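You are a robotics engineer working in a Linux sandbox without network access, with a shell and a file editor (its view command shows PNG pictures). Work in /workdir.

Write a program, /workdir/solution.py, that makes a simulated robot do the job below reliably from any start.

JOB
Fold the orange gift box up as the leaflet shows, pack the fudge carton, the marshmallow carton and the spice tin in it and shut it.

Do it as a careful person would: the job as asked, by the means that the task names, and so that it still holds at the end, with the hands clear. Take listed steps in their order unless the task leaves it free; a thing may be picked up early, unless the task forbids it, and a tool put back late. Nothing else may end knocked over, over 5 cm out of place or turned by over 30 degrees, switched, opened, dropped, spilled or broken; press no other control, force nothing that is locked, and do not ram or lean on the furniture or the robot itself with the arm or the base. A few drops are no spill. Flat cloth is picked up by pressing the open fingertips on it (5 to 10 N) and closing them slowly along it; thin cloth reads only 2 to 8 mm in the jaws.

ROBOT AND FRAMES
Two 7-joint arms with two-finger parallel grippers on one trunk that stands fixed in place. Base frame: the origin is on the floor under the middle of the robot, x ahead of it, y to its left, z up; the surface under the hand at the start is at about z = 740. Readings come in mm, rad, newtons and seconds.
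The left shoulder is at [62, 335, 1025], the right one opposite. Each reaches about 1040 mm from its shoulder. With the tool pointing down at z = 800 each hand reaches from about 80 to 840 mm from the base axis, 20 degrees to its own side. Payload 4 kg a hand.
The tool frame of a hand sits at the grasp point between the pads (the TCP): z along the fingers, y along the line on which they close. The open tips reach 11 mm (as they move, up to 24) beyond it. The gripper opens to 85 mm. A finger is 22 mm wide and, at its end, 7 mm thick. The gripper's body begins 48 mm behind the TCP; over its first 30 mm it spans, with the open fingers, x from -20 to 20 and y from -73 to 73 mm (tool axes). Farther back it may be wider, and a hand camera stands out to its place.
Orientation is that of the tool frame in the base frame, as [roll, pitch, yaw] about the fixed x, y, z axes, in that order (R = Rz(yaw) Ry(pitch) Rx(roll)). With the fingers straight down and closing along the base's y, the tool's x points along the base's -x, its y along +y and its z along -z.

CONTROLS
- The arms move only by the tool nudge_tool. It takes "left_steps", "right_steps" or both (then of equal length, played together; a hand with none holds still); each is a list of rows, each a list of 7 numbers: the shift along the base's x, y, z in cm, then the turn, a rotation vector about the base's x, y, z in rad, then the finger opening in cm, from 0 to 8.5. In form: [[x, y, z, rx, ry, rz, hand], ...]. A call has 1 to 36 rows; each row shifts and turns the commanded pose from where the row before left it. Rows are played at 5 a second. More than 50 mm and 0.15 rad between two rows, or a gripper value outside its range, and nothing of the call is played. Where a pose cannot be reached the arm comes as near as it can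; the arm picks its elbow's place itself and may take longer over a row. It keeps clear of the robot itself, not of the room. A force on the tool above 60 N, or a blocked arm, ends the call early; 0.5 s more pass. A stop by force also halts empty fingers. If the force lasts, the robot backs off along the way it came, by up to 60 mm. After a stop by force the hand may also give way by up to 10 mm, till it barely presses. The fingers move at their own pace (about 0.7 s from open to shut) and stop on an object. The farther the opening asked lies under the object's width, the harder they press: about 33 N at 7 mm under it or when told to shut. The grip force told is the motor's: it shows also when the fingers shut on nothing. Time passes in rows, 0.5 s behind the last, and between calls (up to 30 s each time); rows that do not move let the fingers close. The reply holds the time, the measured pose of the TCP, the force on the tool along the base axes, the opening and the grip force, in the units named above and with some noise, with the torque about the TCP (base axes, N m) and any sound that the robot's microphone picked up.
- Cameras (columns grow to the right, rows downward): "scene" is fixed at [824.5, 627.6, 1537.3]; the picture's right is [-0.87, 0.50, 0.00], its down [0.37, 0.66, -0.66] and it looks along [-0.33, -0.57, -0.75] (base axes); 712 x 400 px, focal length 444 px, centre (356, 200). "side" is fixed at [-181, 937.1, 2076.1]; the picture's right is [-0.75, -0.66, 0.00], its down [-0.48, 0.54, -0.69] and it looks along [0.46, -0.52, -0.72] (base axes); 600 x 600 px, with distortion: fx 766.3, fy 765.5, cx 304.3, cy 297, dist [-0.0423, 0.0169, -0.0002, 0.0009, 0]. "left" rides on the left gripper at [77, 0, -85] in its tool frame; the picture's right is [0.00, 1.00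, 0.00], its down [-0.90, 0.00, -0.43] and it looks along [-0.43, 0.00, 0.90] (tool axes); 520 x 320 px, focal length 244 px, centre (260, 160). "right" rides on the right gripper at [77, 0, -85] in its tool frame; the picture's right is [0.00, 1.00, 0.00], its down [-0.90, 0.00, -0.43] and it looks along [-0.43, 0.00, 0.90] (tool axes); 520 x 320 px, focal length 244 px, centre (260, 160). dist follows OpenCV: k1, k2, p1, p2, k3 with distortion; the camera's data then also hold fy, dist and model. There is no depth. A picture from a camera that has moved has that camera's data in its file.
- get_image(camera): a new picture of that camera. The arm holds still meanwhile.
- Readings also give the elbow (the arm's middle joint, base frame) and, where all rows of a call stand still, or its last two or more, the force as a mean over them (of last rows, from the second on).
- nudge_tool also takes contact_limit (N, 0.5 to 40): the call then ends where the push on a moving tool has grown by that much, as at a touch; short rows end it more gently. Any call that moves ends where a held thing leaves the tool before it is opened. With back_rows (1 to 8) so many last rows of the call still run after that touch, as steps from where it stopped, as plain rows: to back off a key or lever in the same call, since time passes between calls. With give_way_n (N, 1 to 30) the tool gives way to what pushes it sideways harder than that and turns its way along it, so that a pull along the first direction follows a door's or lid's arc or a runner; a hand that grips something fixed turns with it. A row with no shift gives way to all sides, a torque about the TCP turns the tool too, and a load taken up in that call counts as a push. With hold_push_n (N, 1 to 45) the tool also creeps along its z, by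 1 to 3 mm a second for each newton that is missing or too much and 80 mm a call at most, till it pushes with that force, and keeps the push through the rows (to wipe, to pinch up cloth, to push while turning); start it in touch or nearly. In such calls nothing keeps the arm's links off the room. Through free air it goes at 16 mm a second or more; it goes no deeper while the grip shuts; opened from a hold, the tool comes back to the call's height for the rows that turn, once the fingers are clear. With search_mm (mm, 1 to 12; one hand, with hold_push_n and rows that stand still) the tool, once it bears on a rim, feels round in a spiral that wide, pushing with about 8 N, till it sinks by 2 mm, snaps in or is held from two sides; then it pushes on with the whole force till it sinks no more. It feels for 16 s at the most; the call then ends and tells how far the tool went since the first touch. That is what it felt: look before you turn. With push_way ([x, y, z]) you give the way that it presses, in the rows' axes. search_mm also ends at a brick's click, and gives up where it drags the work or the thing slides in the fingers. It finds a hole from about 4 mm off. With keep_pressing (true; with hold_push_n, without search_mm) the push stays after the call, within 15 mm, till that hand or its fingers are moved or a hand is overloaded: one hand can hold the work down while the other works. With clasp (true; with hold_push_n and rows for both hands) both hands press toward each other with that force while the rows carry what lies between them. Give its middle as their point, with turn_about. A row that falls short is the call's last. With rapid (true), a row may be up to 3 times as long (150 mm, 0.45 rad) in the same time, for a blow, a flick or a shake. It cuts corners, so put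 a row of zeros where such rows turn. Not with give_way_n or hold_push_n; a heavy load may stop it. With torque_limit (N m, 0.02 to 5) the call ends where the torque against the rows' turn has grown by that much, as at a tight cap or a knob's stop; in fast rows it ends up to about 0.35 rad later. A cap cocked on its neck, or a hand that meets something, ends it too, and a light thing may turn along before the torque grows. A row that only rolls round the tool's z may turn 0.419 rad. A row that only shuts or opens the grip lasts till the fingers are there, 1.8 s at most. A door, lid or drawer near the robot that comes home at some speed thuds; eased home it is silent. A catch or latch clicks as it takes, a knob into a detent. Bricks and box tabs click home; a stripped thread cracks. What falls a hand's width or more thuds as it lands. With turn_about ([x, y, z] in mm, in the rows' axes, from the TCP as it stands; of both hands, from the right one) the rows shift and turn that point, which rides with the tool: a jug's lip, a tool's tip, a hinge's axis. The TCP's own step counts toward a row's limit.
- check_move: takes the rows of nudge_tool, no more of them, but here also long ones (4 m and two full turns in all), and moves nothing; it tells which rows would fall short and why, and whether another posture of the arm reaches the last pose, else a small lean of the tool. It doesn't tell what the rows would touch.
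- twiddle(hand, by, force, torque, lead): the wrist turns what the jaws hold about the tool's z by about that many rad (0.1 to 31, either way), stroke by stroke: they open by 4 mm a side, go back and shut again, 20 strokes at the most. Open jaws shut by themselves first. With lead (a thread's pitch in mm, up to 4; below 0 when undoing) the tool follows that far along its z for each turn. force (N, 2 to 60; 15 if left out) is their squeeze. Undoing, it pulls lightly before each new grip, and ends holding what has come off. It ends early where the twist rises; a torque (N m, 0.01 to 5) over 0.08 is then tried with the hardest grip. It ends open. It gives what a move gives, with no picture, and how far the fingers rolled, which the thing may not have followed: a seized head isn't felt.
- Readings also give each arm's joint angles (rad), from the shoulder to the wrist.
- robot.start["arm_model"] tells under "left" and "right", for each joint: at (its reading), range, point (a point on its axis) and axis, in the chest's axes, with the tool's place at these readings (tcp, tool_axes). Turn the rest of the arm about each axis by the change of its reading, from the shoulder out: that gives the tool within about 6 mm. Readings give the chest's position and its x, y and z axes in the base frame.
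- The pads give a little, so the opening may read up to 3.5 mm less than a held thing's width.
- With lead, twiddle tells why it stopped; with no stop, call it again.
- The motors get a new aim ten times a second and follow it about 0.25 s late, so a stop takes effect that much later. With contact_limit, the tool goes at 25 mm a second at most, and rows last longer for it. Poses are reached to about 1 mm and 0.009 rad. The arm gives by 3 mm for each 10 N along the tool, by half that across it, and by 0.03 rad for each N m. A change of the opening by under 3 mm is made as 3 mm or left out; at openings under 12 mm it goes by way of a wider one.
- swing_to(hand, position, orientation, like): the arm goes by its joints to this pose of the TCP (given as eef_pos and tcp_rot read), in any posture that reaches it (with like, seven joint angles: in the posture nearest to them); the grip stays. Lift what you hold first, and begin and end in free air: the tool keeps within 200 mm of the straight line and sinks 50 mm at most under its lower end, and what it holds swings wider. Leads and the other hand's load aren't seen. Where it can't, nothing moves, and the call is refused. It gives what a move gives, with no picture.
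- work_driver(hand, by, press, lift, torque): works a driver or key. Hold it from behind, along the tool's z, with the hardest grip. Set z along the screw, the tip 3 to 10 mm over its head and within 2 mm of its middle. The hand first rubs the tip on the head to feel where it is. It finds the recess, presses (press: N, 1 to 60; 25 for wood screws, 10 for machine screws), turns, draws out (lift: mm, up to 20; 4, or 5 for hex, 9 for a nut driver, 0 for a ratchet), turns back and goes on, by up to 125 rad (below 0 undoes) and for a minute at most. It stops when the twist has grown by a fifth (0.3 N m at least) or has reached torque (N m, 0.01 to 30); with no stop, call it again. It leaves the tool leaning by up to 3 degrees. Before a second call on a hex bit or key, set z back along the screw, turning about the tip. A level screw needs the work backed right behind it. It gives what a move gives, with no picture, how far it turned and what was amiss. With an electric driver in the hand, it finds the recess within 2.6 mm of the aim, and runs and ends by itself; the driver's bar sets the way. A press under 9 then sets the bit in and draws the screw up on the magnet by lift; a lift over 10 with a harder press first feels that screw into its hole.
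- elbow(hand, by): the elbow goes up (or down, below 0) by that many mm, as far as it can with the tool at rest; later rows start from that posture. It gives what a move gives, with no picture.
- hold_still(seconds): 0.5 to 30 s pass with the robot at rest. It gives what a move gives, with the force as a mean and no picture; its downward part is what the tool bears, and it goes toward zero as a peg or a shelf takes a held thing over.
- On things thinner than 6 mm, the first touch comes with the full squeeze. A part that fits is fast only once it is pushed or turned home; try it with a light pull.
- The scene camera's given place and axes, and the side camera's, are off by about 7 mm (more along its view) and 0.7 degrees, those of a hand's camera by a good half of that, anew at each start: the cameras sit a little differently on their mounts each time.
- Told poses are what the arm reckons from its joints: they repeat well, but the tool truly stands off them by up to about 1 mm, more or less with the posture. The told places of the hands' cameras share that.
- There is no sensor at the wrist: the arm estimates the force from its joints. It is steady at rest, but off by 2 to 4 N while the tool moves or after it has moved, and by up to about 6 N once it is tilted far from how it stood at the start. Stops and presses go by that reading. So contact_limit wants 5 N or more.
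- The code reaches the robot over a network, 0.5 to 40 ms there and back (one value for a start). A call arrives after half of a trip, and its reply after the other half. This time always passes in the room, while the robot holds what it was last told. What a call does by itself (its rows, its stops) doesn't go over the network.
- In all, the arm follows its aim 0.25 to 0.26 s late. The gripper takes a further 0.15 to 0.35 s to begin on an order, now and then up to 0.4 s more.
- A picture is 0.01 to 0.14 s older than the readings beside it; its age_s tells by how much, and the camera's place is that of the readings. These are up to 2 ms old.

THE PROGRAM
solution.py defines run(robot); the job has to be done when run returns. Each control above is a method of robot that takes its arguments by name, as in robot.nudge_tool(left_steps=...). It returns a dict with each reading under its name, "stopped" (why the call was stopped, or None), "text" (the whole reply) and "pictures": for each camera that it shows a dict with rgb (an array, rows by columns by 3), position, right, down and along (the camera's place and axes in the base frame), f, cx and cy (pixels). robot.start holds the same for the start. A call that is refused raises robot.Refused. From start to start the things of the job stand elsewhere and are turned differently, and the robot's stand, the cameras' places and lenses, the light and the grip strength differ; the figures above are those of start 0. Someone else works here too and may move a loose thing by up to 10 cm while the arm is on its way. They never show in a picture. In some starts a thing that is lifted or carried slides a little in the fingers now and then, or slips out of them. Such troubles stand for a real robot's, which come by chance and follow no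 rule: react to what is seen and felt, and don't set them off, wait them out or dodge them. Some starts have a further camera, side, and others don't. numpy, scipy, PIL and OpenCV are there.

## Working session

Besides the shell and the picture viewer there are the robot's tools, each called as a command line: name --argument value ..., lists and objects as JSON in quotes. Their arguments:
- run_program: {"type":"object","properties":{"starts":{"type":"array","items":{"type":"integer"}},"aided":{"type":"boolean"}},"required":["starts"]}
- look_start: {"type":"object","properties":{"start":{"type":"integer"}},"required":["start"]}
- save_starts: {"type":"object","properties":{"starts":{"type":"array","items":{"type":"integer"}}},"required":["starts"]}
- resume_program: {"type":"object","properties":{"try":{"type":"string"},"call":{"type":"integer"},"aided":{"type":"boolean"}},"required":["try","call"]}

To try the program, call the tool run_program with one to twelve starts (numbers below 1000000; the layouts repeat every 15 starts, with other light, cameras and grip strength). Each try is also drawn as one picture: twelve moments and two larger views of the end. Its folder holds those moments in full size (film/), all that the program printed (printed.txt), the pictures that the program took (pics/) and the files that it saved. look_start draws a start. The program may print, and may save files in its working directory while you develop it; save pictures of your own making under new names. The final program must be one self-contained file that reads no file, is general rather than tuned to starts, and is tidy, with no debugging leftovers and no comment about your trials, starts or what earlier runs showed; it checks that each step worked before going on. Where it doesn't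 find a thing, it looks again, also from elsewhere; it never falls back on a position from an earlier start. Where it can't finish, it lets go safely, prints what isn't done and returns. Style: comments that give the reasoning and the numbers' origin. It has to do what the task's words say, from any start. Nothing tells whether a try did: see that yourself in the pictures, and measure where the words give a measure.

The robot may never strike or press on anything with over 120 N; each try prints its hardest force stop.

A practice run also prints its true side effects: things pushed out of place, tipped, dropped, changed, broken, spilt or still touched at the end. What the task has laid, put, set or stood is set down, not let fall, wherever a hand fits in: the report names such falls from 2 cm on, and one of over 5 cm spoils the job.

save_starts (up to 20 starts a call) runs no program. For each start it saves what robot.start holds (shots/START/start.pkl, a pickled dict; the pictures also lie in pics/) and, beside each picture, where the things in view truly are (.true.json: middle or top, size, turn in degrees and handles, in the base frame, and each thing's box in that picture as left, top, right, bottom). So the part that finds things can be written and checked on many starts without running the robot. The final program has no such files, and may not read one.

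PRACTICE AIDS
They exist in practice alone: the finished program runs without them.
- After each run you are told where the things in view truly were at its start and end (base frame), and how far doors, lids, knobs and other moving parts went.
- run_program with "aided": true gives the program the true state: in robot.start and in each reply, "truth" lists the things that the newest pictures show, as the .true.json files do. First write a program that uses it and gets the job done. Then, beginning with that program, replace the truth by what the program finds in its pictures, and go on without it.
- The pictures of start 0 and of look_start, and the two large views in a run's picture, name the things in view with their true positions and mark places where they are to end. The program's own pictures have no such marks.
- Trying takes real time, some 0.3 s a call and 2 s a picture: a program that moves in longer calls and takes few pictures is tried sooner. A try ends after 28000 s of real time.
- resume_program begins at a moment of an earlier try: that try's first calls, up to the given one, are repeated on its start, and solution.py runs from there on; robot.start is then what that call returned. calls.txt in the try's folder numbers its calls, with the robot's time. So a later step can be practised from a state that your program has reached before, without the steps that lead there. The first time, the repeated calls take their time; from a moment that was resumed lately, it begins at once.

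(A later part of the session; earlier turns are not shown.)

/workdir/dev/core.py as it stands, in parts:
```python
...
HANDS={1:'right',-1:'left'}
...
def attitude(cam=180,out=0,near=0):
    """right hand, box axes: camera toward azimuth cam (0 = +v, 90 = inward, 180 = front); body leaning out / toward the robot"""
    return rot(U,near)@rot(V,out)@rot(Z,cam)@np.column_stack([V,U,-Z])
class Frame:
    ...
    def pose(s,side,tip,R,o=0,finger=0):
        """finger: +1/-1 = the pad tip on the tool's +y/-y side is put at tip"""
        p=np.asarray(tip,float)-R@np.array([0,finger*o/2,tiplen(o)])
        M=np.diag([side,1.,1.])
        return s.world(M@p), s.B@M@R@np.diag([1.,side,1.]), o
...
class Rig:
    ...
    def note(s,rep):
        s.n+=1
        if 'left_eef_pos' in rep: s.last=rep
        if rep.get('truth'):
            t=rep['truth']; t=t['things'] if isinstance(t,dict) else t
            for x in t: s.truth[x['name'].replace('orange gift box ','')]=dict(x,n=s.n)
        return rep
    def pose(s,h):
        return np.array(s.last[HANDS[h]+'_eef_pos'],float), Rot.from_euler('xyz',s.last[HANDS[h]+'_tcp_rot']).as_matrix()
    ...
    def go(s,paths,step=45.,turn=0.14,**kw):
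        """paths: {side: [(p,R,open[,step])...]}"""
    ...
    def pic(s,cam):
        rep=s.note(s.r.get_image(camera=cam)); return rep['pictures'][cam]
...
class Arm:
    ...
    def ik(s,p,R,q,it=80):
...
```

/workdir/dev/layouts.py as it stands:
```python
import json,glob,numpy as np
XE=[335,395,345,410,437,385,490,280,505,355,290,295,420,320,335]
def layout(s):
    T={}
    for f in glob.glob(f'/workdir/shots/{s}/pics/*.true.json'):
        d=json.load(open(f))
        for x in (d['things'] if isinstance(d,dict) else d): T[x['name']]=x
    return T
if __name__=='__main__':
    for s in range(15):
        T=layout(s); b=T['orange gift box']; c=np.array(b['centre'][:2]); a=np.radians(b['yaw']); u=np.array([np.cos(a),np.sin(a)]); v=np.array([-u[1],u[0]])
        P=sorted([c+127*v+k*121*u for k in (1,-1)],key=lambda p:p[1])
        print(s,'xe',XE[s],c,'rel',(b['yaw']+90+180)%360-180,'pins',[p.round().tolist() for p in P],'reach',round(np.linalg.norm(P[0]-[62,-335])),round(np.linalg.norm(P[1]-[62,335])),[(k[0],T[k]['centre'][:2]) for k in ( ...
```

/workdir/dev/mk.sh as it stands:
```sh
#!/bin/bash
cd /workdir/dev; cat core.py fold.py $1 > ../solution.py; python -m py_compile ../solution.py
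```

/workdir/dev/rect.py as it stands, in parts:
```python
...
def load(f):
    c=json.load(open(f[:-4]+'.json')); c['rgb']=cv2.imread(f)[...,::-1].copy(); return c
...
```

View /workdir/tmp_a.png

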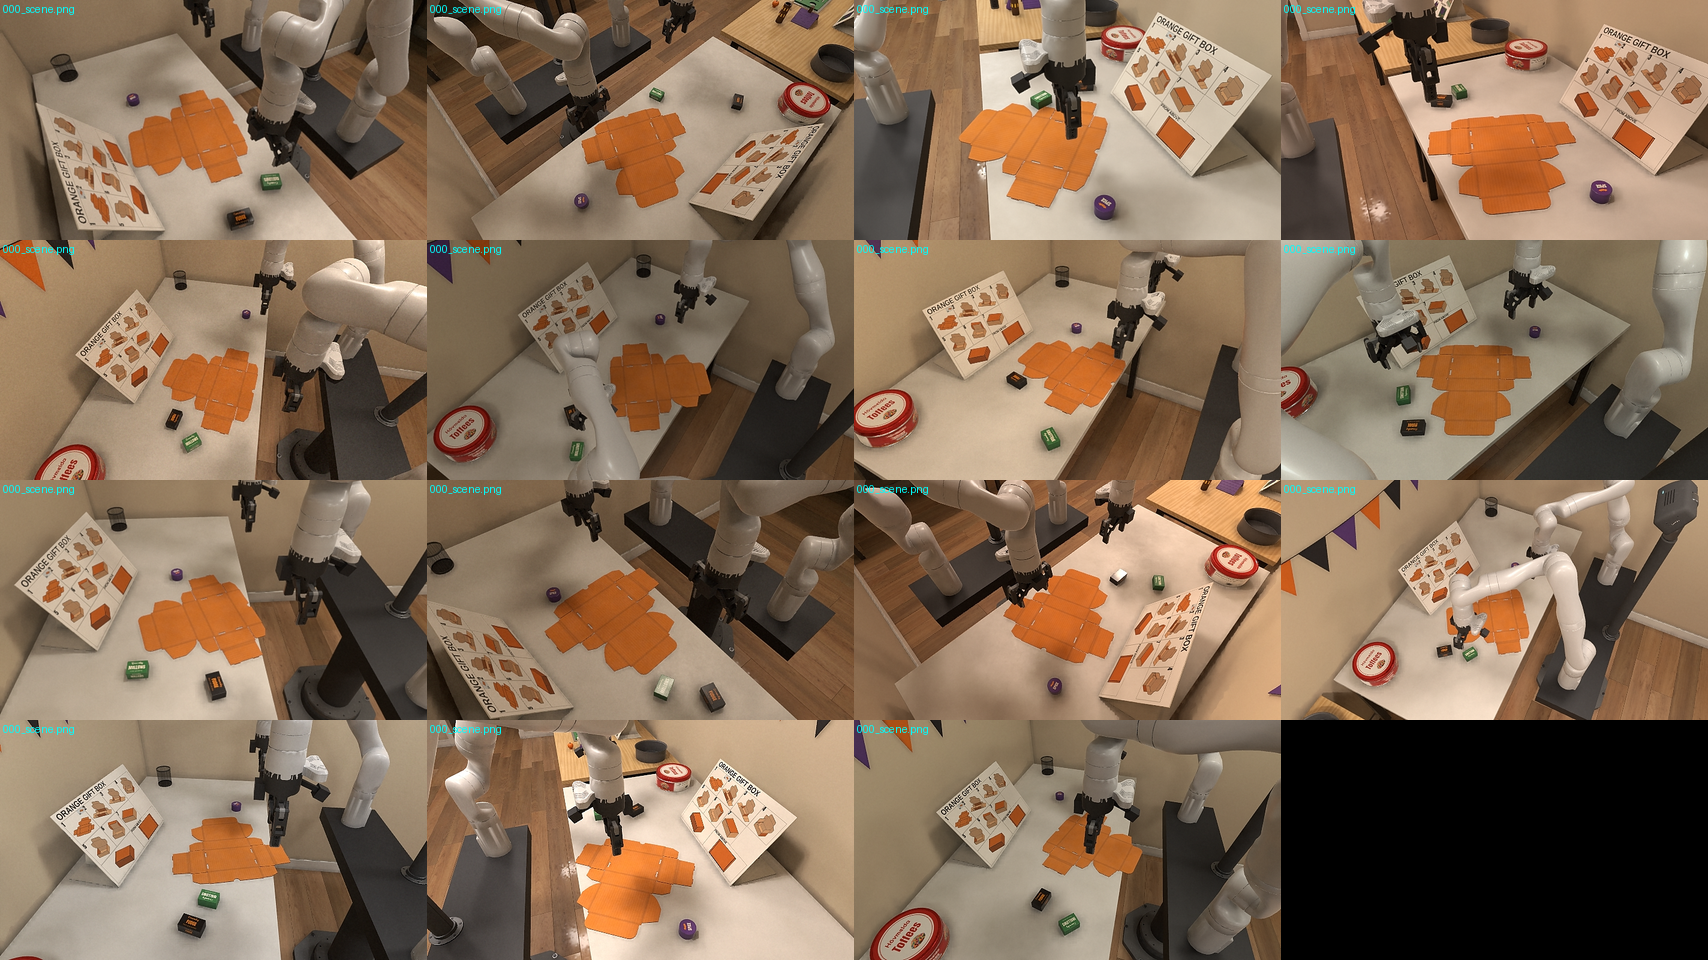

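```bash
cd /workdir; python3 dev/layouts.py; python3 - <<'E'
import pickle,numpy as np
for s in range(15):
    d=pickle.load(open(f'shots/{s}/start.pkl','rb'))
    print(s,np.round(d['left_joint angles'],1),np.round(d['right_joint angles'],1))
E
cat > dev/m6.py <<'E'
def run(robot):
    g=Rig(robot); F=Frame(0,0,-90); t0=time.time()
    P=lambda h,x,y,z,cam: F.pose(h,(y,x,z),attitude(cam),0)
    for h in HANDS:
        like,e,_=Arm(g.r.start,h).ik(*P(h,470,260,320,180)[:2],[0,.4,-.4*h,1.5,.2*h,1.3,2.5*h])
        w=P(h,470,260,320,180)
        g.note(g.r.swing_to(hand=HANDS[h],position=[float(x) for x in w[0]],orientation=[float(x) for x in Rot.from_matrix(w[1]).as_euler('xyz')],like=[float(x) for x in like]))
        g.cmd[h][:2]=w[:2]
    for ws in ([(470,260,320,180)],[(520,220,290,90),(570,170,260,0)],[(550,190,230,-90)]):
        g.go({h:[P(h,*w) for w in ws] for h in HANDS})
        for h in HANDS: g.pic(HANDS[h])
        print(g.last['t'],np.round(g.last['left_joint angles'],1),np.round(g.last['right_joint angles'],1))
    pickle.dump(g.truth,open('truth.pkl','wb')); print(time.time()-t0)
E
dev/mk.sh m6.py
```

```text
0 xe 335 [525.  51.] rel -10.0 pins [[629.0, -90.0], [671.0, 148.0]] reach 618 637 [('f', [605.0, 407.0]), ('m', [453.0, 354.0]), ('s', [722.0, -229.0])] []
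1 xe 395 [558. -45.] rel -25.0 pins [[622.0, -208.0], [724.0, 11.0]] reach 574 737 [('f', [764.0, 424.0]), ('m', [472.0, 183.0]), ('s', [624.0, -372.0])] []
2 xe 345 [548.  72.] rel 148.0 pins [[376.0, 37.0], [504.0, 242.0]] reach 487 452 [('f', [694.0, 333.0]), ('m', [534.0, 276.0]), ('s', [602.0, -184.0])] []
3 xe 410 [619. 103.] rel -109.0 pins [[692.0, -56.0], [463.0, 22.0]] reach 689 509 [('f', [521.0, 378.0]), ('m', [601.0, 411.0]), ('s', [722.0, -220.0])] []
4 xe 437 [591. -22.] rel -5.0 pins [[707.0, -154.0], [728.0, 87.0]] reach 670 711 [('f', [772.0, 188.0]), ('m', [680.0, 263.0]), ('s', [566.0, -516.0])] []
5 xe 385 [591. -35.] rel -142.0 pins [[565.0, -209.0], [416.0, -18.0]] reach 519 500 [('f', [722.0, 240.0]), ('m', [610.0, 343.0]), ('s', [703.0, -400.0])] []
6 xe 490 [610.   6.] rel -2.0 pins [[733.0, -119.0], [741.0, 122.0]] reach 705 712 [('f', [821.0, 184.0]), ('m', [567.0, 359.0]), ('s', [783.0, -246.0])] []
7 xe 280 [ 570. -131.] rel 138.0 pins [[395.0, -136.0], [557.0, 44.0]] reach 388 574 [('f', [487.0, 185.0]), ('m', [620.0, 148.0]), ('s', [541.0, -448.0])] []
8 xe 505 [605. -31.] rel 17.0 pins [[762.0, -110.0], [691.0, 122.0]] reach 735 664 [('f', [649.0, 268.0]), ('m', [875.0, 201.0]), ('s', [768.0, -248.0])] []
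9 xe 355 [539. -79.] rel 94.0 pins [[409.0, 39.0], [651.0, 56.0]] reach 511 652 [('f', [489.0, 394.0]), ('m', [579.0, 284.0]), ('s', [660.0, -229.0])] []
10 xe 290 [ 528. -129.] rel 110.0 pins [[371.0, -51.0], [598.0, 32.0]] reach 420 616 [('f', [555.0, 225.0]), ('m', [700.0, 321.0]), ('s', [698.0, -303.0])] []
11 xe 295 [478. 140.] rel 34.0 pins [[651.0, 111.0], [516.0, 311.0]] reach 739 454 [('f', [639.0, 458.0]), ('m', [521.0, 419.0]), ('s', [546.0, -171.0])] []
12 xe 420 [599. -17.] rel -75.0 pins [[515.0, -171.0], [749.0, -108.0]] reach 482 817 [('f', [688.0, 300.0]), ('m', [652.0, 200.0]), ('s', [595.0, -392.0])] []
13 xe 320 [554.  93.] rel -122.0 pins [[589.0, -79.0], [384.0, 49.0]] reach 586 430 [('f', [652.0, 405.0]), ('m', [490.0, 419.0]), ('s', [621.0, -218.0])] []
14 xe 335 [566. -18.] rel 166.0 pins [[413.0, -105.0], [472.0, 130.0]] reach 420 458 [('f', [610.0, 347.0]), ('m', [487.0, 409.0]), ('s', [755.0, -315.0])] []
0 [ 0.4  0.5  0.7  1.6 -0.3  1.2 -2.8] [ 0.   0.4 -0.7  1.5  0.2  1.4  2.5]
1 [-0.3  0.3 -0.6  1.5  0.2  1.4  2.8] [-0.2  0.6 -0.8  1.5  0.4  1.3  2.5]
2 [ 2.1 -0.7  1.3  1.6  0.7  1.7  2.4] [ 0.1  0.6 -0.6  1.3  0.4  1.3  2.4]
3 [ 0.6  0.4  1.1  1.5 -0.4  1.5 -2.6] [ 0.6  0.3 -0.1  1.5  0.   1.3  2.4]
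4 [-0.5  0.4 -1.2  1.5  0.3  1.5  2.4] [-0.4  0.5 -1.   1.4  0.4  1.4  2.5]
5 [-0.6  0.8 -1.3  1.4  0.8  1.5  2.4] [-0.4  0.6 -1.1  1.4  0.5  1.5  2.4]
6 [-0.2  0.2 -0.7  1.6  0.1  1.4  2.6] [ 0.1  0.4 -0.6  1.4  0.2  1.4  2.5]
7 [ 0.1  0.6 -0.6  1.3  0.3  1.4  2.5] [-0.5  0.5 -1.   1.6  0.4  1.3  2.6]
8 [-0.4  0.4 -0.8  1.5  0.3  1.4  2.7] [-0.2  0.5 -0.8  1.4  0.4  1.4  2.5]
9 [-0.7  0.4 -1.2  1.5  0.4  1.5  2.6] [-0.1  0.6 -0.8  1.4  0.4  1.4  2.5]
10 [-0.   0.5 -0.5  1.5  0.2  1.2  2.6] [-0.2  0.6 -0.9  1.5  0.4  1.3  2.5]
11 [ 0.2  0.4  0.8  1.4 -0.3  1.4 -2.5] [ 0.8  0.4 -0.   1.5  0.   1.3  2.3]
12 [-0.1  0.4 -0.6  1.4  0.2  1.4  2.7] [-0.3  0.6 -1.   1.5  0.5  1.4  2.4]
13 [ 0.7  0.6  1.2  1.6 -0.6  1.4 -2.5] [ 0.5  0.5 -0.2  1.4  0.1  1.3  2.4]
14 [-0.8  0.6 -1.5  1.5  0.6  1.5  2.5] [-0.1  0.6 -0.8  1.4  0.4  1.3  2.5]
```

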